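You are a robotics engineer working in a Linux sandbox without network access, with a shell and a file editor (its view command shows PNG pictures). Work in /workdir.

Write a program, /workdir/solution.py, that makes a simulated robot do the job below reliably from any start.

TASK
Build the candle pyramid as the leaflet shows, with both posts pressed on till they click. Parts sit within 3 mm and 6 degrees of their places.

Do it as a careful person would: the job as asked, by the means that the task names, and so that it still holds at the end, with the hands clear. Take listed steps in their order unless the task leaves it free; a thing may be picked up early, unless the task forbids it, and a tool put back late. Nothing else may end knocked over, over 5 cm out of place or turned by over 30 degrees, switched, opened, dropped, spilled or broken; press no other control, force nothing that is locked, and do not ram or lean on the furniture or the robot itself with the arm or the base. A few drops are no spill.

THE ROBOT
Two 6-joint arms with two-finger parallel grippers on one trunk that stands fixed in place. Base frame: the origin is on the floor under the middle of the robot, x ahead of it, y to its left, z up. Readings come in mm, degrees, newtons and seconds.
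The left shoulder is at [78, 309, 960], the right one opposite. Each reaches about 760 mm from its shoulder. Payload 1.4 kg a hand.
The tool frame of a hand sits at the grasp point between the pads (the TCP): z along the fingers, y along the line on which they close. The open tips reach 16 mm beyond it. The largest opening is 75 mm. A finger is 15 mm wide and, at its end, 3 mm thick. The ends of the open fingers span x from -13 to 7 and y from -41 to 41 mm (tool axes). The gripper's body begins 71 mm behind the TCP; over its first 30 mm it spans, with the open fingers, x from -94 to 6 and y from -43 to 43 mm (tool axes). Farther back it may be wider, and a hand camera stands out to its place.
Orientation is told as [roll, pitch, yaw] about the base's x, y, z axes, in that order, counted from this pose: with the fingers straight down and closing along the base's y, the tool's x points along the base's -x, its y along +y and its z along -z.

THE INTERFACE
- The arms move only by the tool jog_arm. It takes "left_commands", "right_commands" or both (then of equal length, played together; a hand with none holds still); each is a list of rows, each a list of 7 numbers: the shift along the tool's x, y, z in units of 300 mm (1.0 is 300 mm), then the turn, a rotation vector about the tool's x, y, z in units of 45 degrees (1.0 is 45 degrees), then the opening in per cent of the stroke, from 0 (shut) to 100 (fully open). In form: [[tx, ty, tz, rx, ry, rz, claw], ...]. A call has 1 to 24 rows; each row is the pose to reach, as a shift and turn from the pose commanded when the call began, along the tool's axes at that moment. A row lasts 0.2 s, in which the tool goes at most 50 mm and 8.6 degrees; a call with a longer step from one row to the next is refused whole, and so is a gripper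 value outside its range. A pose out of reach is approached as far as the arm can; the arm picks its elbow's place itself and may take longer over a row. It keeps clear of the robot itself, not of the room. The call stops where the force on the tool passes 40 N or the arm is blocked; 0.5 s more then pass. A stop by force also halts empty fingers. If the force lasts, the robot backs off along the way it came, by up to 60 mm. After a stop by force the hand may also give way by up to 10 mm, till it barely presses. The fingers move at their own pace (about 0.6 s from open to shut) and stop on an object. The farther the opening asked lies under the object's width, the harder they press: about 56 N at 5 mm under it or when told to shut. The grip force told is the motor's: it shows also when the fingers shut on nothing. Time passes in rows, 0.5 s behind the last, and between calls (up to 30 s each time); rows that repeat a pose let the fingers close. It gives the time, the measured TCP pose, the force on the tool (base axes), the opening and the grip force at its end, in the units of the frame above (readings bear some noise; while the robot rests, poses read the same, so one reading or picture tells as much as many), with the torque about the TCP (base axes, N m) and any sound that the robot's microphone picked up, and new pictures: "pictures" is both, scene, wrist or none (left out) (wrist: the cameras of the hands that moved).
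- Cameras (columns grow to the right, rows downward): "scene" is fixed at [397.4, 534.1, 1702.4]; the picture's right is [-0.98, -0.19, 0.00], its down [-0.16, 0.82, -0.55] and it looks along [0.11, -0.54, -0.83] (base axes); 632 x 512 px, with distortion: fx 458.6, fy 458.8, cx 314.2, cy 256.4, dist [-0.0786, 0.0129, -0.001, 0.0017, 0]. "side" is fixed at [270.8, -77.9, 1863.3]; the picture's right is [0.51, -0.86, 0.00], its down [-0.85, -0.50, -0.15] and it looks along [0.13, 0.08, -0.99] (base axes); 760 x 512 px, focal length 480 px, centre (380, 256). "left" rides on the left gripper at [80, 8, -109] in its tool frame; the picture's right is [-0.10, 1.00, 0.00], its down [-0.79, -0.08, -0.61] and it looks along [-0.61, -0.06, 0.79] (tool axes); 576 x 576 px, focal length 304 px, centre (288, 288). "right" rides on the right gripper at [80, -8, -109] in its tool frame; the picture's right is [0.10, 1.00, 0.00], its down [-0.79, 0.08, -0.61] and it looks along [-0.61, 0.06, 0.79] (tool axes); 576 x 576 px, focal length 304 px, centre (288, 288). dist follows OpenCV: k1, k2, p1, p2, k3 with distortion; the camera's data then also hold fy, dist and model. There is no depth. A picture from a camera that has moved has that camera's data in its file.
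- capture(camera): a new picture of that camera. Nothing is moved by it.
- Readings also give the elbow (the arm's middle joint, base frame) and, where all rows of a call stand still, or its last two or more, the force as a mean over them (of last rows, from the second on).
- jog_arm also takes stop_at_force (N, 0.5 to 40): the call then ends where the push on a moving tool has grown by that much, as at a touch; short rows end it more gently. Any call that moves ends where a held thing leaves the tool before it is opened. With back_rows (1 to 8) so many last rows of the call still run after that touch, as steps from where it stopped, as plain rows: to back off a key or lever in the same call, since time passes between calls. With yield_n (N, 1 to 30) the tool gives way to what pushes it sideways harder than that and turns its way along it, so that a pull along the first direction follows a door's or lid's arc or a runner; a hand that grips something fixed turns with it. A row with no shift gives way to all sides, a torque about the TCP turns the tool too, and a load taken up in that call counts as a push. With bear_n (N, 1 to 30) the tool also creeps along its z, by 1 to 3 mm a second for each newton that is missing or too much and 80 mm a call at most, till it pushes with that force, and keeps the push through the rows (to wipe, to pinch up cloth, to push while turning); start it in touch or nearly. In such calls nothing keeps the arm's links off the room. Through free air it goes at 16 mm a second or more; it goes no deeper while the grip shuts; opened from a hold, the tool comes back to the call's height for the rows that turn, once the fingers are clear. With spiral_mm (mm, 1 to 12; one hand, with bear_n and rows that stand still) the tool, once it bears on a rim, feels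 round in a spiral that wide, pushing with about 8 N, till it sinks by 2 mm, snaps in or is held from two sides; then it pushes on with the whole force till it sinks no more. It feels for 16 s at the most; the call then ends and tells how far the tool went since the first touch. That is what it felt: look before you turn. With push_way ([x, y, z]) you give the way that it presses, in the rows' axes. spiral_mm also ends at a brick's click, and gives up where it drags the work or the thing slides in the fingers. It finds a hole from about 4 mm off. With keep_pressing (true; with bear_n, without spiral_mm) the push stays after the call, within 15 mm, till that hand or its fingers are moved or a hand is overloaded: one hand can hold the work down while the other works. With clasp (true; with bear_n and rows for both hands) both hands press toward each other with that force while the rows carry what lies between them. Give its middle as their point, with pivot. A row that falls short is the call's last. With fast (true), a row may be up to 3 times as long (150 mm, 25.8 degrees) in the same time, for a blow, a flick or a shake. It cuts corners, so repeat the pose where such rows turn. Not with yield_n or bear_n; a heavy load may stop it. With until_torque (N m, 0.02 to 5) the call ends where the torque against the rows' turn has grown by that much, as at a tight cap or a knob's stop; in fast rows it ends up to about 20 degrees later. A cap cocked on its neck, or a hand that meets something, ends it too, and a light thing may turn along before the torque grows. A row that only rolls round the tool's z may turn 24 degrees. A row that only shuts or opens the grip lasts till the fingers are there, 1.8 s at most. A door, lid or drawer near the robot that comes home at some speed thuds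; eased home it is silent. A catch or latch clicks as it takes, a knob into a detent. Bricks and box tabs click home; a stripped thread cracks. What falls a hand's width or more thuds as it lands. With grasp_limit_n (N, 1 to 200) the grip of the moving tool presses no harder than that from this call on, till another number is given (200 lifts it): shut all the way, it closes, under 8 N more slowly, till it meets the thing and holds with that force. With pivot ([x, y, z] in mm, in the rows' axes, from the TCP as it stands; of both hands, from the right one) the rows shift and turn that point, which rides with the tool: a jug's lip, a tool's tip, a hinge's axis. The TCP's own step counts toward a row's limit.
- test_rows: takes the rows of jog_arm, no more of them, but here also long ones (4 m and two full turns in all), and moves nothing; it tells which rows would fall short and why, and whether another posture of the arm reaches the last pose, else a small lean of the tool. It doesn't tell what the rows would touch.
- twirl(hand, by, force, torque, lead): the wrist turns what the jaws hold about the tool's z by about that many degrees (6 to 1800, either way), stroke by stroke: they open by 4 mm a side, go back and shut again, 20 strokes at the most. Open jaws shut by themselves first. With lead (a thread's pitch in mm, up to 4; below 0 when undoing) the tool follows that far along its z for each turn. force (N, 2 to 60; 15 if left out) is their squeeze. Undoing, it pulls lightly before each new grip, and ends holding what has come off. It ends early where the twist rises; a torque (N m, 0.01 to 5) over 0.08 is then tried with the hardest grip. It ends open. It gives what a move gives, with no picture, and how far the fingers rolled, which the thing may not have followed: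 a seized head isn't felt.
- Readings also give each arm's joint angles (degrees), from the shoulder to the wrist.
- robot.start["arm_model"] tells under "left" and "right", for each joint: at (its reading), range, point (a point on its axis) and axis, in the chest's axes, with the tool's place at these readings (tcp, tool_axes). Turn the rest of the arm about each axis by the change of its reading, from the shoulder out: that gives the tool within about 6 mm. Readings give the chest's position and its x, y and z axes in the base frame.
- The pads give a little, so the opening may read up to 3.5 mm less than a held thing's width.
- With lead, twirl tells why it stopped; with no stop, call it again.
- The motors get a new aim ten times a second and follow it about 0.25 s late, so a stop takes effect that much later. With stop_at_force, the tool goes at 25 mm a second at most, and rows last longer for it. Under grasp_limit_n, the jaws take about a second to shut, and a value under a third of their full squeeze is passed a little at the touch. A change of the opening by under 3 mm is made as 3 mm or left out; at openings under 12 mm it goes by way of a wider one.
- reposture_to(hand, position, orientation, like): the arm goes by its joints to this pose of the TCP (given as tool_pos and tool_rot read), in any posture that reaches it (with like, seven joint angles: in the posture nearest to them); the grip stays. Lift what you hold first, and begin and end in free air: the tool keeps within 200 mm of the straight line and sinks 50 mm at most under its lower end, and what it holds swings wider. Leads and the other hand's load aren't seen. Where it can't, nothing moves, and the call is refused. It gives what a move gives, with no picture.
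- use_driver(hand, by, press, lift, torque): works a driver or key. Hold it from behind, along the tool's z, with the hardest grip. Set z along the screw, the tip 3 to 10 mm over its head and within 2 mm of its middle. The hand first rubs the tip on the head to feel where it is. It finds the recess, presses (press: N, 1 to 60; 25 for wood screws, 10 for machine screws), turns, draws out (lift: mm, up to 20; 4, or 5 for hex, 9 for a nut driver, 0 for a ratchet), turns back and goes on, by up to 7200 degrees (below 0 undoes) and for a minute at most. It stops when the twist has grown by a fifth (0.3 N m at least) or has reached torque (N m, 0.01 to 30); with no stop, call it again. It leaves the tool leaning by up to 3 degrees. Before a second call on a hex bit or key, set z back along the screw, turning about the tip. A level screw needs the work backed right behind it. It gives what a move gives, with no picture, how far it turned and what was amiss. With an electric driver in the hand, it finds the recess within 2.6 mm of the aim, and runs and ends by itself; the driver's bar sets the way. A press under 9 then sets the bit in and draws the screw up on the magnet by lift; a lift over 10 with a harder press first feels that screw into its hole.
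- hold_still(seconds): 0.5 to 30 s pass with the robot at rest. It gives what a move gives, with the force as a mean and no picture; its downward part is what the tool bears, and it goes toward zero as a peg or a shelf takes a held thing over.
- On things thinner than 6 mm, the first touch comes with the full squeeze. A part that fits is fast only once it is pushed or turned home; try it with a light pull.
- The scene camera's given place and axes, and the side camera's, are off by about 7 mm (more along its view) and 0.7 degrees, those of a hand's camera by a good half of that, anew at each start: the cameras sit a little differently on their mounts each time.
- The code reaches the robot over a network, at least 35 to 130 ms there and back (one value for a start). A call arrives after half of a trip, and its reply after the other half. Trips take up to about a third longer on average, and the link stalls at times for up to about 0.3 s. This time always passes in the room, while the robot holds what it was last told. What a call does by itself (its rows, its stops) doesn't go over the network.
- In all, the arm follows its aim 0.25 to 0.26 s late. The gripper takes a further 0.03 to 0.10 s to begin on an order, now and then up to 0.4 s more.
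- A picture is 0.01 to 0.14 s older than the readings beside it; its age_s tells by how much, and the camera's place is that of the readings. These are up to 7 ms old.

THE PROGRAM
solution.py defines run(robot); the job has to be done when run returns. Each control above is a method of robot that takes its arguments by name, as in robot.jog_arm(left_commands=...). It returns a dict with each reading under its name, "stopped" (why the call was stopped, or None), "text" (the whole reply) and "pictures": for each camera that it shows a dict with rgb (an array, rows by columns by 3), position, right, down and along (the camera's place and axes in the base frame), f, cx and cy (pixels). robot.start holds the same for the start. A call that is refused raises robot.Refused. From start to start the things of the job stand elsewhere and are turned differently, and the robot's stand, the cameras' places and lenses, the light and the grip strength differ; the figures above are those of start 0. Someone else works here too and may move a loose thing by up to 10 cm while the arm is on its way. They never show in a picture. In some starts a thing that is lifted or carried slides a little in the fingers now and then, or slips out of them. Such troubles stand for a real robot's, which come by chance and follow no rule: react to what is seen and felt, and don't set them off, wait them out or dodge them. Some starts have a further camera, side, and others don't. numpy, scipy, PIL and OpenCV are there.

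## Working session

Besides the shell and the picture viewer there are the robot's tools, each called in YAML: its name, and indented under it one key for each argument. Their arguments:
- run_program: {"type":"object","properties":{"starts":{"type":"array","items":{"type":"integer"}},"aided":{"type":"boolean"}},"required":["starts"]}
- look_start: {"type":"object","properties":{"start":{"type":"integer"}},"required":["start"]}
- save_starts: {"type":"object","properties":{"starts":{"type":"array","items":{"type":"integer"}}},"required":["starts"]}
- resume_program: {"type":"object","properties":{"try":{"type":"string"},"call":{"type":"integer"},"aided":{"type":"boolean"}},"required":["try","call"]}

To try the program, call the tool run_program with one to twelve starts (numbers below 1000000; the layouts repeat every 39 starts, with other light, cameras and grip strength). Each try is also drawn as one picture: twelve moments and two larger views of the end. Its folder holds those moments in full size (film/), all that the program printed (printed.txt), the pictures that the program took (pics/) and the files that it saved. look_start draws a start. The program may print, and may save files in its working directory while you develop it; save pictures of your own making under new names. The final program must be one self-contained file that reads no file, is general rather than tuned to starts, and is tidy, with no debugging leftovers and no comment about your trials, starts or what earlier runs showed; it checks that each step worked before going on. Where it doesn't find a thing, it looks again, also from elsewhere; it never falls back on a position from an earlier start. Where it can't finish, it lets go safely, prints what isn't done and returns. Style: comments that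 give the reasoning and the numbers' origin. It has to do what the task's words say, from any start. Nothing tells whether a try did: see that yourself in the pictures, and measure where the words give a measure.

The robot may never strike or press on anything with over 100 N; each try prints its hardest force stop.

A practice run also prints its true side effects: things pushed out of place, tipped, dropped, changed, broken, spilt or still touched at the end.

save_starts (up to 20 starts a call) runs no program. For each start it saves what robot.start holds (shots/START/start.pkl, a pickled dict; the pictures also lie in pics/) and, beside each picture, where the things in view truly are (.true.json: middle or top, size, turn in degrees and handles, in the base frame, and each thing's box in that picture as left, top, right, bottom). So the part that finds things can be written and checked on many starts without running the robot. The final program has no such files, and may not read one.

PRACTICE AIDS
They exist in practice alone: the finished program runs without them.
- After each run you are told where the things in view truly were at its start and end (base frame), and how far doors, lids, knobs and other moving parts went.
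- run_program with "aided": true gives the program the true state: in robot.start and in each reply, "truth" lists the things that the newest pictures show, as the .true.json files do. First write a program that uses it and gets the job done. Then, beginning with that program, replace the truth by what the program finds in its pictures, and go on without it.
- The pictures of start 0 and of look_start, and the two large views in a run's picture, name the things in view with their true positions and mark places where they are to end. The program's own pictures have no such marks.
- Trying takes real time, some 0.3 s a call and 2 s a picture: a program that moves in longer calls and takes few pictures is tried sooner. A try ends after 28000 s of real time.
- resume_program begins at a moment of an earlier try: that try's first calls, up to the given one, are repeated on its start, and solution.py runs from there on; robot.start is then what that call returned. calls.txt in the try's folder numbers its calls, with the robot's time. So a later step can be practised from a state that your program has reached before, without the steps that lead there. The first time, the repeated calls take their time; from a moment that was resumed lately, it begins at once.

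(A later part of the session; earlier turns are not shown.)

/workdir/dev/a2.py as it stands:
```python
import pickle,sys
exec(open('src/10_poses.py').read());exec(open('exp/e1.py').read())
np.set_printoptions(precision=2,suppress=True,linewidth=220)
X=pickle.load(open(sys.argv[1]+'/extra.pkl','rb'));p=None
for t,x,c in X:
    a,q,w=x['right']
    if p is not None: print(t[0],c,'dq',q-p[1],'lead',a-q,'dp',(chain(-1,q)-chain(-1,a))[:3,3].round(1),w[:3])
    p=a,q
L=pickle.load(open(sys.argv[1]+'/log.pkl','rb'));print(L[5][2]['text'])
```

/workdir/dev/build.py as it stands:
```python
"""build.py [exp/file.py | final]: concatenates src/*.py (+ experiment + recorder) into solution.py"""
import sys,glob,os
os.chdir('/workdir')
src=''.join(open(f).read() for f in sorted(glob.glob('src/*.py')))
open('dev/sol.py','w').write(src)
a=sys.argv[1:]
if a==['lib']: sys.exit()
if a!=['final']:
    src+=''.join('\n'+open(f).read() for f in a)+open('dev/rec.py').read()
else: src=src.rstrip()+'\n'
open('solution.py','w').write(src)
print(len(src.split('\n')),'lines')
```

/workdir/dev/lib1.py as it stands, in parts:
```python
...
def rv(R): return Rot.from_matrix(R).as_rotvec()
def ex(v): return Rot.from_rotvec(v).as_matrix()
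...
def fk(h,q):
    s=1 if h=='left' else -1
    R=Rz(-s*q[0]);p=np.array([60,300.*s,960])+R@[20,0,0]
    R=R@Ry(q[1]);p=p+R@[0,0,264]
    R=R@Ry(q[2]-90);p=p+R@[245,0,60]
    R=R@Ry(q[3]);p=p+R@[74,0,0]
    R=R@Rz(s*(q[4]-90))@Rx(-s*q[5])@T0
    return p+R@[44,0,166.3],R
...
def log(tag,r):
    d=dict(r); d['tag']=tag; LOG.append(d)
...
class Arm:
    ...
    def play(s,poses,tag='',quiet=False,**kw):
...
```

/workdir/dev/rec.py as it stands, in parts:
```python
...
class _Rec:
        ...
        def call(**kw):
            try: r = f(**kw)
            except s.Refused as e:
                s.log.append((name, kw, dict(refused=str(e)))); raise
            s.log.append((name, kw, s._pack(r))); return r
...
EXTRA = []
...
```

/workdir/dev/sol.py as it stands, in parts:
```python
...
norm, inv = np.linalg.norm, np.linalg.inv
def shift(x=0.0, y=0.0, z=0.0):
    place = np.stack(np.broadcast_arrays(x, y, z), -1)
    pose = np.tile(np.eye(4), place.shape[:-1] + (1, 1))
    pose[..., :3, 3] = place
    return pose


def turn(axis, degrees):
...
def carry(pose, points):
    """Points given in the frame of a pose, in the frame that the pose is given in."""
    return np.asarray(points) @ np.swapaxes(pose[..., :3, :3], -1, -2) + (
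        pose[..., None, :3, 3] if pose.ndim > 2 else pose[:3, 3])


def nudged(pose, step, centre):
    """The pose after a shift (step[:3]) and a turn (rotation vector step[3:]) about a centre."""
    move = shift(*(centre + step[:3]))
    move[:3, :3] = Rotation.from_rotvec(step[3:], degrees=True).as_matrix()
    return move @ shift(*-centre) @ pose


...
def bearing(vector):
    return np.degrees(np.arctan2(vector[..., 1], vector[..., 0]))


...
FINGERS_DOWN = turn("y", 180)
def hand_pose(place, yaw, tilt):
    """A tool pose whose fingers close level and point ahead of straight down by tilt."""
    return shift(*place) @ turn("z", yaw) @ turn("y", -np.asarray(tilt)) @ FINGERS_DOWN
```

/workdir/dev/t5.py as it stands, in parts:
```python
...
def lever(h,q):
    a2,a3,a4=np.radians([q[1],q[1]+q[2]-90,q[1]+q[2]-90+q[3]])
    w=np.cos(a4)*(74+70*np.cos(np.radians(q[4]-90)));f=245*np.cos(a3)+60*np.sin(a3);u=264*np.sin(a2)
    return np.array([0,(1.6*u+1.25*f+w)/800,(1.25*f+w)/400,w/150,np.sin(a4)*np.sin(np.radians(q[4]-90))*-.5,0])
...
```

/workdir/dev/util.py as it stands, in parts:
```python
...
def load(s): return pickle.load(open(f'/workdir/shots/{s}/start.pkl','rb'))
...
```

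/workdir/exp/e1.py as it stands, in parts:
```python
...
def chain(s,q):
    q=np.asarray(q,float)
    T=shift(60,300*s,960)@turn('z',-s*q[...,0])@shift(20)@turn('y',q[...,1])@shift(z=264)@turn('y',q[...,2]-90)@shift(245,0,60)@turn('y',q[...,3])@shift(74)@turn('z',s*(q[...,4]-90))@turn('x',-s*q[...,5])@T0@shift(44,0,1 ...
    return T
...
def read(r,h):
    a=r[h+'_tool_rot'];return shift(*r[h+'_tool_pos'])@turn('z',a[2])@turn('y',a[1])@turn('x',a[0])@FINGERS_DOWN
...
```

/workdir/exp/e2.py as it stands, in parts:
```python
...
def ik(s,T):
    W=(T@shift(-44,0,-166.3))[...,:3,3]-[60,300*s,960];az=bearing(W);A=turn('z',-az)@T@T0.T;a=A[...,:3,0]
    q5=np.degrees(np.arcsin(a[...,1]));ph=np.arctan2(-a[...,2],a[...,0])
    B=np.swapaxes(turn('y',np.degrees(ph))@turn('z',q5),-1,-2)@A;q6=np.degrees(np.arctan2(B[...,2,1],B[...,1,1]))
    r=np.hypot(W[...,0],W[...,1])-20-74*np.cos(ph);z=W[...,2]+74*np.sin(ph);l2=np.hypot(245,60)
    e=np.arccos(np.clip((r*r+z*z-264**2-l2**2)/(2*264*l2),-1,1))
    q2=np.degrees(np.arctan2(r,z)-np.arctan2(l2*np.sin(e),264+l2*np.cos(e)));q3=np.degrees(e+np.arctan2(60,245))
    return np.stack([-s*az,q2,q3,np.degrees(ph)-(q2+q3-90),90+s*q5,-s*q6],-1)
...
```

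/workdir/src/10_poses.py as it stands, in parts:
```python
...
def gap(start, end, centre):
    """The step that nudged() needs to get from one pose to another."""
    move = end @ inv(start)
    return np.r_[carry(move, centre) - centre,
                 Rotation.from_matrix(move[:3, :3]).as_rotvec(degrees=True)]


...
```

```bash
cd /workdir; python dev/a2.py runs/011_start1 | head -82 | cut -c1-135
```

```text
taut 4.7 dq [ 4.9   3.66 -3.5   3.68  4.13  4.26] lead [ 0.23  1.04 -1.36  0.79  0.58  0.5 ] dp [-2.7 -1.1 -0.1] [-5.8 -3.4 -4.6]
s0.12 5.5 dq [ 0.01  0.03 -0.05  0.02  0.01  0.01] lead [ 0.24  1.04 -1.33  0.79  0.6   0.51] dp [-2.6 -1.1  0.1] [-6.5 -3.2 -3.9]
s0.12 6.3 dq [ 0.01  0.03 -0.05  0.02  0.01  0.01] lead [ 0.25  1.03 -1.3   0.78  0.62  0.52] dp [-2.5 -1.1  0.2] [-7.2 -3.6 -4.4]
s0.12 7.1 dq [ 0.    0.   -0.02  0.02  0.    0.  ] lead [ 0.27  1.06 -1.3   0.78  0.64  0.55] dp [-2.4 -1.2  0.4] [-5.9 -1.6 -4.7]
s0.12 7.9 dq [ 0.01  0.03  0.04 -0.07  0.01  0.01] lead [ 0.28  1.05 -1.36  0.87  0.65  0.56] dp [-2.3 -1.2  0.1] [-6.8 -2.6 -2.9]
s0.12 8.7 dq [-0.    0.02 -0.05  0.02 -0.   -0.  ] lead [ 0.31  1.05 -1.34  0.87  0.68  0.59] dp [-2.2 -1.3  0.3] [-5.6 -3.4 -4. ]
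s0.12 9.5 dq [ 0.02  0.01 -0.03  0.02  0.01  0.01] lead [ 0.32  1.07 -1.33  0.87  0.69  0.59] dp [-2.2 -1.3  0.4] [-6.5 -2.2 -4.1]
s0.12 10.3 dq [ 0.01  0.03  0.02 -0.04  0.01  0.01] lead [ 0.33  1.07 -1.37  0.94  0.71  0.61] dp [-2.1 -1.4  0.3] [-6.  -2.6 -3.8]
s0.12 11.2 dq [-0.03  0.06 -0.13  0.07 -0.02 -0.03] lead [ 0.38  1.03 -1.26  0.88  0.75  0.66] dp [-1.8 -1.6  0.6] [-6.5 -2.1 -4.4]
s0.12 11.9 dq [ 0.02  0.01 -0.03  0.02  0.01  0.01] lead [ 0.39  1.04 -1.25  0.88  0.76  0.66] dp [-1.7 -1.6  0.8] [-5.8 -1.9 -3.7]
s0.12 12.8 dq [-0.    0.02 -0.02  0.   -0.   -0.  ] lead [ 0.41  1.05 -1.25  0.9   0.79  0.69] dp [-1.6 -1.7  0.8] [-6.2 -3.3 -3.3]
s0.12 13.6 dq [ 0.01  0.03 -0.05  0.02  0.01  0.01] lead [ 0.43  1.04 -1.22  0.9   0.8   0.7 ] dp [-1.5 -1.7  1. ] [-5.6 -2.4 -4.7]
s0.12 14.4 dq [ 0.    0.   -0.02  0.02  0.    0.  ] lead [ 0.45  1.06 -1.22  0.9   0.83  0.73] dp [-1.5 -1.8  1.1] [-6.  -2.5 -3.7]
s0.12 15.2 dq [ 0.01  0.02  0.06 -0.09  0.01  0.01] lead [ 0.46  1.06 -1.31  1.01  0.84  0.74] dp [-1.4 -1.8  0.8] [-4.6 -2.5 -3.1]
s0.12 16.0 dq [ 0.01  0.03 -0.05  0.02  0.01  0.01] lead [ 0.47  1.06 -1.28  1.01  0.86  0.75] dp [-1.2 -1.8  0.9] [-5.4 -2.7 -2.9]
s0.12 16.8 dq [ 0.    0.   -0.02  0.02  0.    0.  ] lead [ 0.49  1.08 -1.28  1.01  0.88  0.78] dp [-1.2 -1.9  1.1] [-5.2 -1.4 -3.3]
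s0.12 17.7 dq [ 0.02  0.01 -0.01 -0.    0.01  0.01] lead [ 0.5   1.09 -1.29  1.03  0.89  0.78] dp [-1.2 -1.9  1.1] [-5.1 -2.8 -3.2]
s0.25 18.5 dq [-0.    0.02 -0.05  0.02 -0.   -0.  ] lead [ 0.55  1.12 -1.29  1.05  0.94  0.84] dp [-1.1 -2.1  1.3] [-5.6 -2.3 -2.5]
s0.25 19.3 dq [ 0.05 -0.    0.   -0.    0.03  0.04] lead [ 0.54  1.17 -1.34  1.1   0.96  0.84] dp [-1.1 -2.1  1.4] [-5.1 -2.3 -3.5]
s0.25 20.1 dq [0.22 0.17 0.01 0.09 0.48 0.09] lead [ 0.37  1.04 -1.4   1.06  0.52  0.8 ] dp [-1.4 -2.2  0.1] [-6.2 -3.8 -5. ]
s0.25 20.9 dq [ 0.13  0.06 -0.06  0.    0.02  0.02] lead [ 0.29  1.03 -1.38  1.1   0.55  0.82] dp [-1.4 -1.5  0.2] [-5.9 -3.5 -4.7]
s0.25 21.8 dq [ 0.01  0.03 -0.03  0.    0.01  0.01] lead [ 0.32  1.05 -1.4   1.14  0.59  0.86] dp [-1.2 -1.6  0.3] [-6.5 -1.9 -4.9]
s0.25 22.6 dq [-0.01  0.02 -0.02  0.   -0.   -0.  ] lead [ 0.38  1.07 -1.42  1.19  0.64  0.91] dp [-1.1 -1.9  0.4] [-6.1 -3.6 -3.3]
s0.25 23.4 dq [-0.02  0.55 -0.56  0.41  0.01 -0.03] lead [ 0.45  0.57 -0.91  0.83  0.68  0.99] dp [-0.  -2.  -0.4] [-6.7 -3.6 -3.8]
s0.25 24.2 dq [ 0.    0.03 -0.12  0.28  0.01 -0.  ] lead [ 0.49  0.58 -0.84  0.59  0.72  1.04] dp [-0.6 -2.4 -0.3] [-5.7 -2.6 -3.5]
s0.25 25.0 dq [-0.02  0.01 -0.03  0.03 -0.05  0.07] lead [ 0.55  0.62 -0.85  0.61  0.82  1.02] dp [-0.6 -2.5 -0.1] [-6.6 -4.1 -4.2]
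s0.25 25.8 dq [ 0.01  0.03 -0.03  0.    0.01  0.01] lead [ 0.59  0.64 -0.87  0.65  0.86  1.05] dp [-0.4 -2.7  0.1] [-5.9 -3.1 -3.9]
s0.25 26.6 dq [ 0.01 -0.08  0.1  -0.13  0.    0.01] lead [ 0.62  0.76 -1.02  0.82  0.9   1.09] dp [-0.4 -2.8  0.3] [-4.4 -2.7 -3. ]
s0.25 27.4 dq [ 0.18  0.14 -0.21  0.17  0.11  0.15] lead [ 0.48  0.67 -0.85  0.7   0.84  0.98] dp [-0.4 -1.9  0.5] [-5.  -2.9 -4.5]
s0.25 28.2 dq [ 0.03  0.01  0.01 -0.02  0.02  0.03] lead [ 0.5   0.71 -0.91  0.77  0.87  1.  ] dp [-0.4 -1.9  0.5] [-5.  -2.6 -3.2]
s0.25 29.0 dq [ 0.05 -0.    0.   -0.    0.03  0.04] lead [ 0.49  0.75 -0.96  0.82  0.88  1.01] dp [-0.4 -1.9  0.6] [-5.3 -2.7 -3.1]
s0.25 29.8 dq [ 0.03  0.01 -0.01  0.    0.02  0.03] lead [ 0.51  0.79 -0.99  0.86  0.91  1.03] dp [-0.4 -1.9  0.7] [-5.1 -2.1 -3.3]
s0.25 30.6 dq [ 0.33  0.13 -0.13  0.18  0.55  0.35] lead [ 0.22  0.7  -0.9   0.73  0.41  0.72] dp [-0.8 -1.2  0.4] [-6.6 -3.1 -4.2]
s0.45 31.5 dq [ 0.03  0.03 -0.02  0.09  0.19  0.27] lead [ 0.27  0.76 -0.96  0.72  0.3   0.53] dp [-0.9 -1.8  0.4] [-5.8 -3.2 -4.9]
s0.45 32.3 dq [ 0.04 -0.01 -0.02  0.02  0.02  0.03] lead [ 0.32  0.85 -1.03  0.79  0.36  0.59] dp [-0.9 -2.   0.7] [-6.5 -4.1 -4.8]
s0.45 33.1 dq [ 0.01  0.03 -0.03  0.    0.01  0.01] lead [ 0.39  0.9  -1.09  0.87  0.44  0.66] dp [-0.7 -2.3  0.8] [-5.8 -2.9 -3. ]
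s0.45 33.9 dq [ 0.05  0.   -0.02  0.02  0.03  0.04] lead [ 0.42  0.99 -1.15  0.93  0.49  0.7 ] dp [-0.8 -2.4  1.1] [-5.8 -2.9 -2.6]
s0.45 34.7 dq [-0.02  0.39 -0.48  0.49 -0.04  0.06] lead [ 0.53  0.68 -0.75  0.52  0.62  0.73] dp [-0.5 -2.7  0.8] [-5.5 -2.8 -4.5]
s0.45 35.5 dq [ 0.12  0.19 -0.04  0.05  0.03  0.18] lead [ 0.49  0.58 -0.8   0.56  0.68  0.63] dp [-0.6 -2.2 -0.1] [-6.  -3.2 -4.8]
s0.45 36.4 dq [ 0.04 -0.01  0.01 -0.    0.02  0.03] lead [ 0.53  0.67 -0.89  0.65  0.74  0.68] dp [-0.6 -2.4  0.1] [-5.7 -3.1 -3.7]
s0.45 37.2 dq [ 0.05  0.02 -0.05  0.02  0.03  0.04] lead [ 0.57  0.73 -0.93  0.7   0.8   0.73] dp [-0.5 -2.5  0.4] [-4.9 -2.9 -3.2]
s0.45 38.0 dq [ 0.03  0.03 -0.04  0.    0.01  0.02] lead [ 0.63  0.78 -0.97  0.78  0.87  0.79] dp [-0.4 -2.7  0.6] [-4.4 -2.8 -2.9]
s0.45 38.8 dq [ 0.17 -0.14  0.15 -0.11  0.04  0.06] lead [ 0.54  1.   -1.21  0.98  0.91  0.81] dp [-0.9 -2.1  0.9] [-4.2 -3.2 -2.2]
s0.45 39.6 dq [ 0.15  0.21 -0.13  0.11  0.39  0.12] lead [ 0.47  0.88 -1.16  0.95  0.61  0.77] dp [-0.6 -2.4  0.3] [-5.7 -3.6 -4.3]
s0.45 40.4 dq [-0.01  0.02  0.05 -0.07 -0.   -0.  ] lead [ 0.56  0.94 -1.3   1.1   0.69  0.86] dp [-0.4 -2.8  0.2] [-6.3 -3.  -3.9]
s0.45 41.2 dq [ 0.2   0.05 -0.01 -0.04  0.15  0.08] lead [ 0.45  0.98 -1.37  1.23  0.63  0.86] dp [-0.4 -2.2  0.2] [-5.5 -3.3 -5. ]
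s0.45 42.0 dq [ 0.03  0.01 -0.04  0.02  0.02  0.03] lead [ 0.5   1.05 -1.42  1.29  0.69  0.92] dp [-0.3 -2.4  0.5] [-5.7 -3.  -3.5]
s0.45 43.0 dq [ 0.1  -0.01 -0.05  0.16 -0.04  0.08] lead [ 0.48  1.14 -1.45  1.21  0.82  0.92] dp [-1.  -2.1  0.8] [-5.6 -4.  -4.4]
s0.45 43.8 dq [ 0.04  0.34 -0.41  0.57  0.14  0.2 ] lead [ 0.53  0.88 -1.12  0.72  0.76  0.81] dp [-1.3 -2.6  0.3] [-5.6 -2.5 -3.7]
s0.90 44.7 dq [-0.01  0.02 -0.02  0.   -0.   -0.  ] lead [ 0.7   1.03 -1.26  0.89  0.93  0.98] dp [-1.  -3.4  0.6] [-4.4 -3.2 -3.6]
s0.90 45.5 dq [ 0.45  0.29 -0.05  0.06  0.28  0.12] lead [ 0.42  0.91 -1.38  1.    0.82  1.03] dp [-1.4 -1.9 -0.7] [-6.8 -4.4 -3.8]
s0.90 46.3 dq [ 0.06 -0.07  0.09 -0.12  0.18  0.13] lead [ 0.53  1.14 -1.64  1.29  0.8   1.06] dp [-1.2 -2.7 -0.2] [-6.1 -3.  -3.8]
s0.90 47.1 dq [ 0.38  0.36 -0.4   0.35  0.57  0.57] lead [ 0.32  0.95 -1.41  1.11  0.4   0.66] dp [-1.1 -2.  -0.4] [-6.7 -3.4 -4.7]
s0.90 47.9 dq [ 0.03  0.05 -0.07  0.12  0.07  0.11] lead [ 0.46  1.07 -1.51  1.15  0.5   0.72] dp [-1.1 -2.8 -0.1] [-6.6 -3.4 -4. ]
s0.90 48.7 dq [ 0.15  0.07  0.08 -0.14  0.14  0.22] lead [ 0.47  1.18 -1.76  1.46  0.53  0.67] dp [-0.9 -2.7 -0.4] [-5.4 -3.2 -3.3]
s0.90 49.6 dq [-0.01  0.46 -0.6   0.54 -0.06  0.08] lead [ 0.65  0.89 -1.33  1.09  0.76  0.76] dp [-0.3 -3.2 -0.4] [-6.8 -4.  -4.2]
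s0.90 50.5 dq [ 0.3   0.13 -0.11  0.18  0.05  0.25] lead [ 0.52  0.92 -1.38  1.07  0.87  0.68] dp [-1.  -2.2 -0.5] [-6.1 -3.  -3.2]
s0.90 51.5 dq [ 0.25  0.42 -0.41  0.29  0.27  0.13] lead [ 0.45  0.67 -1.15  0.95  0.77  0.72] dp [-0.5 -1.8 -0.9] [-7.1 -3.8 -5.1]
s0.90 52.3 dq [ 0.05 -0.    0.    0.    0.18  0.12] lead [ 0.57  0.84 -1.32  1.11  0.76  0.76] dp [-0.3 -2.7 -0.6] [-5.9 -3.6 -3.5]
s0.90 53.1 dq [ 0.25 -0.01  0.09  0.02  0.13  0.05] lead [ 0.48  1.02 -1.57  1.26  0.8   0.88] dp [-1.  -2.3 -0.7] [-6.6 -3.3 -3.7]
s0.90 53.9 dq [ 0.2   0.17 -0.29  0.33  0.3   0.18] lead [ 0.45  1.02 -1.45  1.1   0.67  0.88] dp [-1.1 -2.5 -0.2] [-7.  -4.4 -3. ]
s0.90 54.7 dq [ 0.05 -0.   -0.02  0.03  0.08  0.13] lead [ 0.57  1.19 -1.6   1.24  0.76  0.92] dp [-1.  -3.1  0.2] [-5.2 -3.4 -4. ]
s0.90 55.5 dq [ 0.31  0.3  -0.27  0.28  0.25  0.1 ] lead [ 0.42  1.05 -1.5   1.13  0.67  0.98] dp [-1.2 -2.4 -0.2] [-6.8 -4.3 -3.5]
s0.90 56.3 dq [ 0.15  0.03  0.04 -0.05  0.13  0.21] lead [ 0.44  1.19 -1.7   1.35  0.72  0.94] dp [-1.2 -2.4 -0.1] [-5.8 -3.9 -3.3]
s0.90 57.1 dq [ 0.21  0.33 -0.42  0.41  0.35  0.44] lead [ 0.4   1.03 -1.45  1.1   0.53  0.66] dp [-1.1 -2.3 -0.1] [-5.4 -4.1 -4.6]
s1.40 57.9 dq [0.12 0.08 0.01 0.02 0.11 0.19] lead [ 0.54  1.21 -1.72  1.34  0.69  0.73] dp [-1.1 -3.  -0.1] [-6.8 -3.8 -4.7]
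s1.40 58.7 dq [ 0.36  0.29 -0.37  0.3   0.37  0.31] lead [ 0.45  1.18 -1.61  1.3   0.58  0.68] dp [-1.  -2.5  0.3] [-6.7 -3.7 -4.5]
s1.40 59.5 dq [ 0.4   0.47 -0.53  0.4   0.34  0.27] lead [ 0.31  0.98 -1.34  1.17  0.5   0.67] dp [-0.6 -1.6  0.3] [-7.  -3.9 -4.1]
s1.40 60.4 dq [ 0.18  0.17 -0.18  0.23  0.28  0.16] lead [ 0.39  1.07 -1.42  1.21  0.49  0.77] dp [-0.6 -2.3  0.5] [-6.6 -4.1 -4.3]
s1.40 61.2 dq [ 0.24  0.36 -0.49  0.35  0.16  0.13] lead [ 0.41  0.97 -1.19  1.12  0.59  0.9 ] dp [-0. -2.  1.] [-5.5 -3.4 -3.4]
s1.40 62.0 dq [0.27 0.06 0.07 0.09 0.22 0.24] lead [ 0.4   1.17 -1.53  1.29  0.63  0.92] dp [-0.8 -2.2  0.7] [-6.1 -4.2 -3.8]
s1.40 62.8 dq [ 0.18  0.49 -0.71  0.53  0.17  0.17] lead [ 0.48  0.94 -1.08  1.01  0.72  1.01] dp [ 0.1 -2.2  1.4] [-6.3 -4.7 -3.5]
s1.40 63.6 dq [0.21 0.11 0.04 0.16 0.18 0.19] lead [ 0.54  1.09 -1.38  1.11  0.8   1.08] dp [-0.6 -2.8  0.7] [-5.8 -4.9 -3.7]
s1.40 64.4 dq [ 0.33  0.39 -0.48  0.43  0.28  0.39] lead [ 0.47  0.96 -1.17  0.95  0.78  0.95] dp [-0.5 -2.2  0.9] [-6.6 -4.1 -4.6]
s1.40 65.2 dq [ 0.17  0.41 -0.28  0.21  0.3   0.43] lead [ 0.56  0.81 -1.15  1.    0.75  0.79] dp [ 0.  -2.6  0. ] [-6.4 -4.4 -4.8]
s1.40 66.0 dq [ 0.2   0.06 -0.13  0.31  0.22  0.28] lead [ 0.63  1.02 -1.29  0.95  0.79  0.77] dp [-0.6 -3.3  0.6] [-6.  -3.3 -4.9]
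s1.40 66.8 dq [ 0.37  0.45 -0.59  0.38  0.25  0.34] lead [ 0.52  0.83 -0.96  0.83  0.79  0.69] dp [-0.1 -2.1  1. ] [-5.4 -4.5 -4.4]
s1.40 67.7 dq [ 0.14 -0.05  0.01  0.16  0.1   0.22] lead [ 0.63  1.14 -1.23  0.93  0.95  0.73] dp [-0.7 -2.8  1.7] [-4.5 -4.2 -2.7]
s1.40 68.5 dq [ 0.4   0.17  0.   -0.01  0.48  0.19] lead [ 0.49  1.24 -1.5   1.2   0.73  0.8 ] dp [-0.8 -2.5  1.2] [-6.6 -4.2 -4.7]
s1.40 69.3 dq [ 0.08  0.63 -0.65  0.54  0.03  0.19] lead [ 0.67  0.87 -1.11  0.92  0.96  0.87] dp [ 0.  -2.9  0.6] [-6.7 -4.1 -5. ]
s1.40 70.3 dq [ 0.43  0.05 -0.03  0.15  0.49  0.21] lead [ 0.5   1.09 -1.33  1.03  0.73  0.92] dp [-0.7 -2.7  0.9] [-7.6 -4.8 -4.2]
clock: 7.1
```

```bash
cd /workdir; cat > dev/a3.py <<'E'
import pickle,sys,glob
exec(open('src/10_poses.py').read());exec(open('exp/e1.py').read())
np.set_printoptions(precision=2,suppress=True,linewidth=220)
def jac(s,q):
    T=chain(s,q);J=np.array([gap(T,chain(s,q+np.eye(6)[j]*.01),T[:3,3])/.01 for j in range(6)]).T;J[:3]*=57.3/1000;return J
D=[]
for f in glob.glob('runs/009*/extra.pkl')+glob.glob('runs/010*/extra.pkl'):
    for t,x,c in pickle.load(open(f,'rb')):
        for h,s in(('left',1),('right',-1)):
            a,q,w=x[h];D.append((jac(s,q),np.radians(a-q),w,q))
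for L in (1,.3,.1,.03,.01,.001):
  for lam in (0,.03,.1):
    A=[];b=[]
    for J,d,w,q in D:
        W=np.diag([1,1,1,L,L,L]);M=(W@J).T;P=W@np.linalg.solve(M.T@M+lam**2*np.eye(6)*.1+1e-12*np.eye(6),M.T)
        A.append(-(P*d)[:3]);b.append(w[:3])
    A=np.vstack(A);b=np.concatenate(b);K=np.linalg.lstsq(A,b,rcond=None)[0];print(L,lam,K,(A@K-b).std(),b.std())
E
python dev/a3.py
```

```text
1 0 [39.75 47.19 36.34  3.98  2.78  6.44] 1.0549964285054678 3.899558984247784
1 0.03 [39.83 47.26 36.59  4.01  2.78  6.46] 1.0552865476010862 3.899558984247784
1 0.1 [40.63 47.97 39.04  4.35  2.7   6.69] 1.058269363093198 3.899558984247784
0.3 0 [39.75 47.19 36.34  3.98  2.78  6.44] 1.0549964285070983 3.899558984247784
0.3 0.03 [39.82 47.25 36.75  4.08  2.82  6.47] 1.0554401950421644 3.899558984247784
0.3 0.1 [40.54 47.9  40.86  5.09  3.21  6.78] 1.0606139678962934 3.899558984247784
0.1 0 [39.75 47.19 36.34  3.98  2.78  6.44] 1.0549964285214288 3.899558984247784
0.1 0.03 [39.76 47.22 38.19  4.68  3.24  6.54] 1.0570979484429974 3.899558984247784
0.1 0.1 [39.21 46.83 55.09 10.52  8.41  7.92] 1.098726269856089 3.899558984247784
0.03 0 [39.75 47.19 36.34  3.98  2.78  6.44] 1.054996428684437 3.899558984247784
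0.03 0.03 [38.43 46.28 52.82 10.43  8.6   7.71] 1.0966302672892052 3.899558984247784
0.03 0.1 [ 42.38  32.62 118.1   10.49  10.53  20.46] 1.3732537404269352 3.899558984247784
0.01 0 [39.75 47.19 36.34  3.98  2.78  6.44] 1.0549964301174795 3.899558984247784
0.01 0.03 [ 41.22  33.93 109.9   11.53  12.55  17.73] 1.355723188271291 3.899558984247784
0.01 0.1 [ 45.9   22.16 157.46   5.84   2.74  53.75] 1.4736625038394486 3.899558984247784
0.001 0 [39.75 47.19 36.34  3.98  2.78  6.44] 1.0549965897272215 3.899558984247784
0.001 0.03 [ 48.55  19.91 163.51   5.68   1.84  63.22] 1.4922130327157428 3.899558984247784
0.001 0.1 [ 49.7   20.17 165.98   5.53   1.89  63.87] 1.4878661721832882 3.899558984247784
```

```bash
cd /workdir/dev; cat > a4.py <<'E'
from fitdev import *
np.set_printoptions(precision=2)
D=pickle.load(open('cal6.pkl','rb'));L=pickle.load(open('../runs/007_start6/log.pkl','rb'))
cal=pickle.load(open('cal6x.pkl','rb'))
from t5 import lever
prev=None
for d in D:
    i,h,q,qc,R,t,R0,t0,pt,Rt,s=d
    if not 23<i<57: continue
    x=cal[h];q=ik(h,pt,Rt);mt,mR=Rt.T@(t0-pt)+x[6:9],ex(np.radians(x[9:12]))@Rt.T@R0
    Rm=R@mR.T;p=t-Rm@mt;qt=ik(h,p,Rm);e=qt-q-x[:6]-lever(h,q)*x[12:18]
    print(i,h[0],'dq',q-prev if prev is not None else '','lead',qc-q,'true-read',e,'tcp',p-fk(h,q+x[:6]+lever(h,q)*x[12:18])[0]);prev=q
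E
python a4.py
```

```text
24 r dq  lead [ 0.13  0.86  0.64 -1.09 -0.35 -0.34] true-read [-0.1  -0.2   0.19 -0.11 -0.07  0.07] tcp [ 0.13 -0.6   0.69]
25 r dq [ 0.35  0.07 -0.08 -0.08  0.02  0.05] lead [ 0.28  0.79  0.73 -1.   -0.37 -0.39] true-read [-0.14 -0.24  0.22 -0.1  -0.05 -0.02] tcp [ 0.27 -1.    0.87]
26 r dq [ 0.38 -0.02  0.01  0.01 -0.01 -0.02] lead [ 0.4   0.81  0.71 -1.01 -0.36 -0.37] true-read [-0.16 -0.23  0.28 -0.16 -0.08  0.  ] tcp [ 0.23 -1.17  0.56]
27 r dq [ 0.46  0.03  0.02 -0.05 -0.02 -0.04] lead [ 0.44  0.78  0.69 -0.96 -0.34 -0.33] true-read [-0.15 -0.29  0.36 -0.2  -0.    0.05] tcp [ 0.16 -1.37  0.64]
28 r dq [-0.06 -0.02  0.03 -0.01  0.12  0.04] lead [ 0.    0.8   0.66 -0.95 -0.45 -0.37] true-read [-0.04 -0.26  0.28 -0.13 -0.01  0.07] tcp [-0.31 -0.48  0.71]
29 r dq [-0.24 -0.    0.08 -0.07 -0.02 -0.03] lead [-0.26  0.8   0.59 -0.87 -0.44 -0.33] true-read [ 0.2  -0.21  0.24 -0.13 -0.02  0.07] tcp [-1.28  1.29  0.53]
30 r dq [-0.42  0.01  0.03 -0.24 -0.16 -0.11] lead [-0.33  0.79  0.55 -0.63 -0.28 -0.22] true-read [ 0.23 -0.17  0.17 -0.09 -0.05  0.06] tcp [-1.32  1.7   0.59]
31 r dq [-0.37 -0.09  0.17 -0.09  0.11  0.03] lead [-0.46  0.88  0.38 -0.55 -0.39 -0.25] true-read [ 0.25 -0.2   0.2  -0.13 -0.06  0.07] tcp [-1.38  1.85  0.65]
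32 r dq [ 0.11  0.15 -0.22  0.17  0.01  0.01] lead [-0.07  0.73  0.6  -0.72 -0.4  -0.26] true-read [ 0.15 -0.19  0.19 -0.12 -0.05  0.07] tcp [-0.91  1.1   0.65]
33 r dq [-0.06 -0.03  0.05 -0.02  0.07 -0.05] lead [-0.02  0.76  0.55 -0.7   0.53 -0.2 ] true-read [ 0.16 -0.2   0.24 -0.17 -0.19  0.06] tcp [-1.16  1.51  0.53]
34 r dq [-0.01 -0.02  0.02  0.08  0.7  -0.01] lead [-0.01  0.78  0.53 -0.78  0.83 -0.19] true-read [ 0.19 -0.18  0.2  -0.18 -0.23  0.04] tcp [-1.17  1.94  0.6 ]
35 r dq [ 0.05  0.02 -0.   -0.05  1.22  0.05] lead [-0.06  0.77  0.53 -0.73  0.61 -0.24] true-read [ 0.13 -0.21  0.3  -0.25 -0.25  0.04] tcp [-1.1   1.48  0.37]
36 r dq [ 0.03  0.01  0.03 -0.04 -0.09  0.02] lead [-0.08  0.76  0.5  -0.69 -0.31 -0.26] true-read [ 0.11 -0.21  0.27 -0.22 -0.14  0.02] tcp [-0.83  1.07  0.46]
37 r dq [-0.02  0.01  0.02 -0.01 -0.61 -0.02] lead [-0.06  0.75  0.49 -0.68 -0.7  -0.25] true-read [ 0.12 -0.15  0.23 -0.19 -0.06  0.03] tcp [-0.73  0.89  0.22]
38 r dq [-0.05 -0.02  0.05 -0.09 -1.33 -0.05] lead [-0.01  0.77  0.44 -0.6  -0.37 -0.2 ] true-read [ 0.19 -0.22  0.24 -0.1  -0.    0.07] tcp [-1.27  1.18  0.68]
39 r dq [ 0.1   0.01 -0.02  0.02 -0.56  0.09] lead [-0.11  0.76  0.46 -0.62 -0.81 -0.29] true-read [ 0.09 -0.17  0.19 -0.08 -0.02  0.04] tcp [-0.75  0.49  0.48]
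40 r dq [-0.   -0.01  0.04 -0.04  0.1  -0.  ] lead [-0.11  0.77  0.41 -0.59  0.09 -0.29] true-read [ 0.09 -0.16  0.19 -0.09 -0.15  0.04] tcp [-0.95  0.85  0.42]
41 r dq [ 0.09  0.05 -0.06  0.11 -0.   -0.01] lead [-0.2   0.73  0.47  0.3   0.09 -0.28] true-read [-0.02 -0.19  0.22 -0.17 -0.2  -0.  ] tcp [-0.3   0.27  0.57]
42 r dq [-0.05  0.05 -0.02  0.17 -0.12 -0.05] lead [-0.14  0.68  0.49  1.13  0.21 -0.23] true-read [ 0.04 -0.17  0.22 -0.2  -0.16  0.04] tcp [-0.52  0.71  0.42]
43 r dq [ 0.04 -0.07  0.2   1.27 -0.04  0.02] lead [-0.19  0.75  0.29  0.86  0.25 -0.25] true-read [ 0.02 -0.13  0.1  -0.08 -0.1   0.01] tcp [-0.22  0.43  0.57]
44 r dq [-0.03 -0.01  0.04 -0.03  0.03  0.06] lead [-0.15  0.76  0.25 -0.11  0.22 -0.31] true-read [ 0.05 -0.14  0.1  -0.06 -0.11 -0.  ] tcp [-0.41  0.56  0.6 ]
45 r dq [-0.06  0.01  0.01 -0.42  0.06 -0.05] lead [-0.09  0.75  0.24 -0.69  0.16 -0.26] true-read [ 0.05 -0.17  0.18 -0.07 -0.15  0.01] tcp [-0.79  0.54  0.48]
46 r dq [-0.01  0.06 -0.07 -0.79 -0.03 -0.  ] lead [-0.08  0.69  0.31 -0.9   0.19 -0.25] true-read [ 0.13 -0.15  0.19 -0.1  -0.11  0.05] tcp [-1.01  1.06  0.38]
47 r dq [ 0.03 -0.02  0.04 -0.63  0.1   0.04] lead [-0.11  0.7   0.27 -1.27  0.09 -0.29] true-read [ 0.14 -0.16  0.22 -0.13 -0.12  0.08] tcp [-1.14  1.14  0.32]
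48 r dq [ 0.05  0.01 -0.02  0.01 -0.02 -0.05] lead [-0.16  0.69  0.28 -0.28  0.11 -0.24] true-read [ 0.05 -0.16  0.26 -0.18 -0.18  0.04] tcp [-0.79  0.66  0.15]
49 r dq [-0.04  0.06 -0.04  0.07 -0.02 -0.04] lead [-0.12  1.13  0.32 -0.35  0.13 -0.2 ] true-read [ 0.09 -0.19  0.2  -0.13 -0.15  0.06] tcp [-0.77  0.94  0.6 ]
50 r dq [-0.1   0.49  0.16 -0.15 -0.09 -0.01] lead [-0.01  1.14  0.16 -0.2   0.21 -0.19] true-read [ 0.14 -0.19  0.14 -0.08 -0.13  0.03] tcp [-0.85  1.27  0.9 ]
51 r dq [ 0.02  0.11 -0.01  0.    0.01  0.01] lead [-0.03  1.53  0.17 -0.2   0.2  -0.21] true-read [ 0.14 -0.19  0.06  0.03 -0.11  0.03] tcp [-0.82  1.24  1.18]
52 r dq [ 0.04 -0.03  0.05 -0.02  0.02  0.04] lead [-0.07  1.06  0.11 -0.18  0.19 -0.24] true-read [ 0.08 -0.15  0.04  0.02 -0.14  0.01] tcp [-0.56  0.95  1.01]
53 r dq [ 0.05 -0.02 -0.09  0.11  0.08 -0.04] lead [-0.12  0.58  0.21 -0.29  0.11 -0.2 ] true-read [ 0.05 -0.09  0.05 -0.01 -0.17  0.02] tcp [-0.5   0.73  0.47]
54 r dq [-0.06 -0.07  0.06  0.01 -0.08  0.04] lead [-0.07  0.15  0.14 -0.29  0.19 -0.24] true-read [ 0.1  -0.06  0.1  -0.08 -0.17  0.02] tcp [-0.78  1.06  0.04]
55 r dq [ 0.12 -0.01 -0.06  0.06  0.11  0.01] lead [-0.18 -0.34  0.2  -0.36  0.08 -0.25] true-read [ 0.   -0.04  0.14 -0.12 -0.24  0.02] tcp [-0.53  0.53 -0.24]
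56 r dq [-0.16  0.03 -0.01 -0.02 -0.12 -0.05] lead [-0.02  0.12  0.21 -0.33  0.21 -0.2 ] true-read [ 0.11 -0.05  0.1  -0.08 -0.17  0.03] tcp [-0.85  1.18 -0.06]
```

```bash
cd /workdir/dev; cat > a5.py <<'E'
from fitdev import *
np.set_printoptions(precision=2)
D=pickle.load(open('cal6.pkl','rb'))
from t5 import lever
def model(h,d,x,w):
    i,_,q,qc,R,t,R0,t0,pt,Rt,s=d
    q=ik(h,pt,Rt)
    p,Rm=fk(h,q+x[:6]+lever(h,q)*x[12:18]-x[18:24]*np.tanh((qc-q)/w))
    mt,mR=Rt.T@(t0-pt)+x[6:9],ex(np.radians(x[9:12]))@Rt.T@R0
    return p+Rm@mt,Rm@mR
for h in('right','left'):
  d=[a for a in D if a[1]==h and a[3] is not None]
  for w,sb in((.2,1e-3),(.1,.3),(.2,.3),(.4,.3),(.8,.5)):
    def res(x,pr=True):
        o=[]
        for a in d:
            t,R=model(h,a,x,w);v=rv(a[4]@R.T);o.append(np.r_[a[5]-t+np.cross(v,a[8]-t),np.degrees(v)*4]*(.35 if pr and 24<a[0]<57 else 1))
        return np.r_[np.ravel(o)/.4,x/([4]*6+[3]*3+[.3]*3+[1]*6+[sb]*6)] if pr else np.array(o)/[1,1,1,4,4,4]
    r=least_squares(res,np.zeros(24));e=res(r.x,0);m=np.array([24<a[0]<57 for a in d])
    print(h,w,sb,'off',r.x[:6],'mount',r.x[6:12],'sag',r.x[12:18],'play',r.x[18:]);print('  rms',e[~m].std(0),e[m].std(0) if m.any() else '')
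E
python a5.py
```

```text
right 0.2 0.001 off [-1.38  5.64 -4.86  5.57  0.62  1.15] mount [-5.39 -1.38 -3.27 -0.85  0.02  0.03] sag [ 0.   -2.87  0.17  0.66 -0.37 -0.  ] play [ 0.  0.  0.  0. -0.  0.]
  rms [1.18 1.31 0.77 0.14 0.17 0.17] [0.44 0.78 0.28 0.06 0.04 0.1 ]
right 0.1 0.3 off [-1.42  5.19 -5.97  5.6   0.56  1.1 ] mount [-6.32 -1.06 -3.16 -0.8   0.08  0.02] sag [-0.   -2.54  1.93 -0.17 -0.67 -0.  ] play [0.15 0.1  0.04 0.08 0.02 0.08]
  rms [0.66 1.27 0.44 0.13 0.14 0.06] [0.35 0.66 0.27 0.06 0.05 0.08]
right 0.2 0.3 off [-1.42  5.08 -5.94  5.57  0.55  1.09] mount [-6.48 -1.01 -3.12 -0.79  0.09  0.02] sag [ 0.   -2.44  1.97 -0.18 -0.77 -0.  ] play [0.17 0.1  0.05 0.09 0.03 0.08]
  rms [0.63 1.28 0.42 0.13 0.14 0.05] [0.32 0.63 0.25 0.06 0.04 0.07]
right 0.4 0.3 off [-1.43  4.94 -5.9   5.53  0.54  1.09] mount [-6.74 -0.93 -3.02 -0.79  0.09  0.02] sag [-0.   -2.34  2.04 -0.18 -0.9  -0.  ] play [0.23 0.11 0.05 0.09 0.04 0.09]
  rms [0.6  1.28 0.41 0.13 0.14 0.05] [0.3  0.59 0.22 0.05 0.04 0.07]
right 0.8 0.5 off [-1.44  4.84 -5.82  5.47  0.55  1.08] mount [-6.95 -0.86 -3.01 -0.8   0.1   0.02] sag [ 0.   -2.28  2.03 -0.13 -0.99 -0.  ] play [0.4  0.12 0.06 0.1  0.07 0.13]
  rms [0.59 1.27 0.4  0.14 0.14 0.06] [0.29 0.56 0.17 0.05 0.04 0.06]
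left 0.2 0.001 off [-0.47  1.7  -1.02  1.38  0.3   1.22] mount [ 1.23  3.63  0.1   0.5   0.29 -0.07] sag [ 0.   -0.71 -0.18  0.74  1.28  0.  ] play [ 0.  0. -0.  0.  0.  0.]
  rms [0.79 0.89 0.57 0.07 0.07 0.19] 
left 0.1 0.3 off [-0.55  0.99 -1.52  1.37  0.25  1.17] mount [ 0.5   3.14  0.81  0.47  0.28 -0.07] sag [-0.   -0.18  0.82  0.4   1.1   0.  ] play [0.13 0.07 0.02 0.02 0.05 0.07]
  rms [0.44 0.51 0.23 0.05 0.05 0.07] 
left 0.2 0.3 off [-0.56  0.94 -1.52  1.37  0.25  1.17] mount [ 0.39  3.07  0.88  0.47  0.26 -0.07] sag [ 0.   -0.15  0.86  0.39  1.11  0.  ] play [0.17 0.07 0.02 0.02 0.05 0.07]
  rms [0.42 0.46 0.23 0.05 0.05 0.06] 
left 0.4 0.3 off [-0.56  0.9  -1.55  1.38  0.24  1.17] mount [ 0.32  3.07  0.96  0.47  0.25 -0.07] sag [ 0.   -0.13  0.92  0.36  1.02  0.  ] play [0.28 0.08 0.03 0.03 0.08 0.08]
  rms [0.41 0.42 0.23 0.05 0.05 0.05] 
left 0.8 0.5 off [-0.55  0.86 -1.58  1.4   0.23  1.18] mount [ 0.28  3.11  0.95  0.45  0.24 -0.08] sag [ 0.   -0.09  0.97  0.3   0.89 -0.  ] play [0.51 0.09 0.07 0.06 0.14 0.12]
  rms [0.41 0.39 0.23 0.05 0.05 0.04] 
```

```bash
cd /workdir; cat > src/20_arm.py <<'E'
# --------------------------------------------------------------------------------------------
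# The arms
# --------------------------------------------------------------------------------------------

# Link lengths and joint ranges are those of robot.start["arm_model"]; the ranges are cut by the
# few degrees that an aim has to lie ahead of a joint, and so that the elbow never locks straight.
WRIST_TO_TOOL = turn("y", 90) @ shift(44, 0, 166.3)
UPPER_ARM, FOREARM = 264.0, np.hypot(245, 60)
LOWEST = np.array([-140, -80, 30, -84, 7, -113])
HIGHEST = np.array([165, 110, 168, 84, 173, 113])
# Per joint, in degrees: how far the aim must lead before friction lets the link go, and how far
# the motor, whose angle is what is read, runs ahead of the link in the gears' play.
FRICTION = np.array([0.55, 1.1, 1.2, 1.1, 0.85, 0.75])
PLAY = np.array([0.25, 0.08, 0.04, 0.06, 0.06, 0.08])
STROKE = 75.0


class Hitch(Exception):
    """A step did not work as planned; the caller may look again and try anew."""


def links(sign, q):
    """Poses of the elbow, the wrist and the tool; sign is 1 for the left arm, -1 for the right."""
    q = np.moveaxis(np.asarray(q, float), -1, 0)
    elbow = (shift(60, 300 * sign, 960) @ turn("z", -sign * q[0]) @ shift(20) @ turn("y", q[1])
             @ shift(z=UPPER_ARM) @ turn("y", q[2] - 90))
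    wrist = elbow @ shift(245, 0, 60) @ turn("y", q[3])
    tool = wrist @ shift(74) @ turn("z", sign * (q[4] - 90)) @ turn("x", -sign * q[5])
    return elbow, wrist, tool @ WRIST_TO_TOOL


def angles(sign, tool):
    """The inverse of links(). A pose that is too far away yields a straight elbow."""
    flange = tool @ inv(WRIST_TO_TOOL)
    centre = flange[..., :3, 3] - [60, 300 * sign, 960]
    swing = bearing(centre)
    flange = turn("z", -swing) @ flange
    pitch = np.arctan2(-flange[..., 2, 0], flange[..., 0, 0])
    sweep = np.degrees(np.arcsin(np.clip(flange[..., 1, 0], -1, 1)))
    rest = turn("z", -sweep) @ turn("y", -np.degrees(pitch)) @ flange
    roll = np.degrees(np.arctan2(rest[..., 2, 1], rest[..., 1, 1]))
    out = np.hypot(centre[..., 0], centre[..., 1]) - 20 - 74 * np.cos(pitch)
    up = centre[..., 2] + 74 * np.sin(pitch)
    bend = np.arccos(np.clip(
        (out ** 2 + up ** 2 - UPPER_ARM ** 2 - FOREARM ** 2) / (2 * UPPER_ARM * FOREARM), -1, 1))
    shoulder = np.degrees(np.arctan2(out, up) - np.arctan2(FOREARM * np.sin(bend),
                                                           UPPER_ARM + FOREARM * np.cos(bend)))
    elbow = np.degrees(bend + np.arctan2(60, 245))
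    return np.stack([-sign * swing, shoulder, elbow, np.degrees(pitch) - shoulder - elbow + 90,
                     90 + sign * sweep, -sign * roll], -1)


def joint_errors(flaws, q):
    """How far the links truly stand from their readings: six zero errors, and a sag of the three
    lifting joints that grows with the reach of the weight they carry."""
    upper, fore, hand = np.moveaxis(np.radians(np.cumsum(q[..., 1:4], -1) - [0, 90, 90]), -1, 0)
    hand = np.cos(hand) * (74 + 70 * np.sin(np.radians(q[..., 4])))
    fore = 1.25 * (245 * np.cos(fore) + 60 * np.sin(fore)) + hand
    upper = 1.6 * UPPER_ARM * np.sin(upper) + fore
    errors = flaws[:6] + np.zeros_like(q)
    errors[..., 1:4] += flaws[6:9] * np.stack([upper / 800, fore / 400, hand / 150], -1)
    return errors


class Arm:
    """One arm. Poses are true ones, as far as the calibration knows; q holds the links' angles as
    the robot counts them, and aim the angles that the motors were last told."""

    def __init__(self, robot, side):
        self.robot, self.side = robot, side
        self.sign = 1 if side == "left" else -1
        self.flaws = np.zeros(9)
        self.slack, self.friction = np.zeros(6), FRICTION.copy()
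        self.claw, self.load = 100.0, None
        self.note(robot.start, lost=True)
        self.mount = inv(links(self.sign, self.aim)[2]) @ camera_pose(robot.start["pictures"][side])

    def note(self, reply, lost=False):
        """Takes in the readings. After a stop the robot's aim is lost; it lies near the pose."""
        roll, pitch, yaw = reply[self.side + "_tool_rot"]
        motors = angles(self.sign, shift(*reply[self.side + "_tool_pos"]) @ turn("z", yaw)
                        @ turn("y", pitch) @ turn("x", roll) @ FINGERS_DOWN)
        if lost:
            self.aim, self.slack, self.lessons = motors, np.zeros(6), np.zeros(6)
        self.q = motors - PLAY * np.tanh((self.aim - motors - self.slack) / 0.4)
        self.tool = self.links(self.q)[2]
        self.width = reply[self.side + "_width"]
        self.force = np.array(reply.get(self.side + "_mean force", reply[self.side + "_force"]))
        self.text = reply["text"]

    def links(self, q):
        return links(self.sign, q + joint_errors(self.flaws, q))

    def angles(self, tool):
        """Angles that put the tool at a pose, and whether the joints allow them."""
        true = angles(self.sign, tool)
        q = true - joint_errors(self.flaws, true - joint_errors(self.flaws, true))
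        return q, ((q > LOWEST) & (q < HIGHEST)).all(-1) & (true[..., 2] > 20)

    def send(self, aims, **options):
        """Plays joint aims as rows, each counted from the aim at the start of its call."""
        for first in range(0, len(aims), 24):
            batch = np.array(aims[first:first + 24])
            steps = inv(links(self.sign, self.aim)[2]) @ links(self.sign, batch)[2]
            turns = Rotation.from_matrix(steps[:, :3, :3]).as_rotvec(degrees=True)
            rows = np.c_[steps[:, :3, 3] / 300, turns / 45, np.full(len(batch), self.claw)]
            reply = self.robot.jog_arm(**{self.side + "_commands": rows.tolist()}, **options)
            self.aim = batch[-1]
            trouble = reply["stopped"] or ("out of reach" in reply["text"] and "out of reach")
            self.note(reply, lost=bool(trouble))
            if trouble:
                raise Hitch(f"the {self.side} arm stopped: {trouble}")

    def rows_between(self, start, end, pace):
        """Even steps of at most pace mm; a degree counts as 5.5 mm, as in a row's limits."""
        count = 1
        while True:
            path = np.linspace(start, end, count + 1)
            tools = links(self.sign, path)[2]
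            steps = inv(tools[:-1]) @ tools[1:]
            longest = max(norm(steps[:, :3, 3], axis=1).max(), 5.5 * np.degrees(
                Rotation.from_matrix(steps[:, :3, :3]).magnitude()).max())
            if longest <= pace:
                return list(path[1:])
            count = max(count + 1, int(count * longest / pace))

    def follow(self, path, pace=40, rest=0):
        """Moves the links through a list of angles. Each joint's aim runs ahead by its friction;
        where a joint turns back, a slow move waits till that play is taken up."""
        aims, last, lead = [self.aim], self.q, self.aim - self.q
        for q in path:
            way = np.sign(q - last) * (abs(q - last) > 0.04)
            needed = self.slack + 0.9 * way * self.friction
            lead, before = np.where(way * (needed - lead) > 0, needed, lead), lead
            if pace < 20 and abs(lead - before).max() > 0.6 and abs(q - last).max() > 0.3:
                aims += self.rows_between(aims[-1], last + lead, 40)
                aims.append(aims[-1])
            aims += self.rows_between(aims[-1], q + lead, pace if abs(q - last).max() > 0.3 else 40)
            moved, last = q - last, q
        self.send(aims[1:] + aims[-1:] * rest)
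        # Joints that ran freely show the present edge of their friction band.
        ran = (abs(moved) > 1) & (pace >= 20)
        self.lessons += ran
        surprise = ran * np.clip(self.aim - self.q - self.slack - way * self.friction, -1.2, 1.2)
        self.slack += surprise * np.maximum(0.1, 0.6 / np.maximum(self.lessons, 1))
        self.friction = np.clip(self.friction + 0.3 * way * surprise, FRICTION / 2, FRICTION * 1.4)

    def line(self, goal, start=None):
        """Angles along the straight way to a pose, about 15 mm apart, and if all are in reach."""
        start = self.tool if start is None else start
        step = gap(start, goal, start[:3, 3])
        count = 1 + int(max(norm(step[:3]) / 15, norm(step[3:]) / 6))
        q, allowed = self.angles(np.array([nudged(start, step * part, start[:3, 3])
                                           for part in np.arange(1, count + 1) / count]))
        return q, allowed.all()

    def slide(self, goal, pace=8):
        path, allowed = self.line(goal)
        if not allowed:
            raise Hitch(f"the {self.side} arm cannot reach along a line")
        self.follow(path, pace)

    def toward(self, goal, point):
        """The angles that bring a point (tool frame) to its place at a goal pose. The tool's turn
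        counts little, and joints that would have to cross their friction band are spared."""
        centre = carry(self.tool, point)
        weights = np.array([1, 1, 0.7, 1.5, 1.5, 1.5])
        rates = weights * [gap(self.tool, tool, centre) * 100
                           for tool in self.links(self.q + np.eye(6) / 100)[2]]
        error, cost = weights * gap(self.tool, goal, centre), np.full(6, 0.05)
        for _ in range(2):
            step = np.linalg.solve(rates @ rates.T + np.diag(cost), rates @ error)
            cost = np.where(step * (self.aim - self.q - self.slack) < 0, 2.0, 0.05)
        return self.q + step

    def settle(self, goal, point=(0, 0, 0), within=1.0, tries=6):
        """Corrects the pose till a point (tool frame) is within so many mm, sideways, of its goal.
        Returns whether it got there."""
        for left in range(tries, -1, -1):
            error = gap(self.tool, goal, carry(self.tool, point))
            if norm(error[:2]) < within and abs(error[2]) < 1.5 * within and norm(error[3:]) < 1.2:
                return True
            if left:
                self.follow([self.toward(goal, point)], pace=8)
        return False

    def set_width(self, width):
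        self.claw = float(np.clip(width / STROKE * 100, 0, 100))
        self.send([self.aim])

    def squeeze(self, newtons):
        self.claw = 0.0
        self.send([self.aim] * 2, grasp_limit_n=newtons)


def camera_pose(picture):
    """The camera's pose: x to the picture's right, y down it, z along the view."""
    pose = shift(*picture["position"])
    pose[:3, :3] = Rotation.from_matrix(
        np.transpose([picture["right"], picture["down"], picture["along"]])).as_matrix()
    return pose


E
cat > exp/e3.py <<'E'
def run(robot):
    rng=np.random.default_rng(1)
    for side in('left','right'):
        a=Arm(robot,side);s=a.sign;pt=np.array([0,0,25.])
        n=[0];f=a.send
        def send(*x,**k):
            f(*x,**k);n[0]+=1;e=gap(a.tool,goal,carry(a.tool,pt));EXTRA.append((tag,e,a.aim-a.q,a.slack.copy(),a.friction.copy()))
        a.send=send
        for x,y,z,yaw,tilt in[(400,300,1010,0,20),(440,180,1010,-20,35),(300,350,1000,30,15),(500,170,1030,-20,50)]:
            goal=hand_pose((x,y*s,z),yaw*s,tilt);tag='transit'
            a.follow([a.angles(shift(z=30)@goal)[0]]);tag='down';a.slide(goal)
            tag='s0';a.settle(goal,pt,.7)
            for k,dz in enumerate((-6,-3,0,-4)):
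                goal=shift(*rng.normal(0,(2,.7,.7,0)[k],2),dz)@goal;tag='s%d'%(k+1);a.settle(goal,pt,.7 if k<3 else 1,6 if k<3 else 1)
            tag='up';goal=shift(z=25)@goal;a.slide(goal)
E
python dev/build.py exp/e3.py
```

```text
315 lines
```

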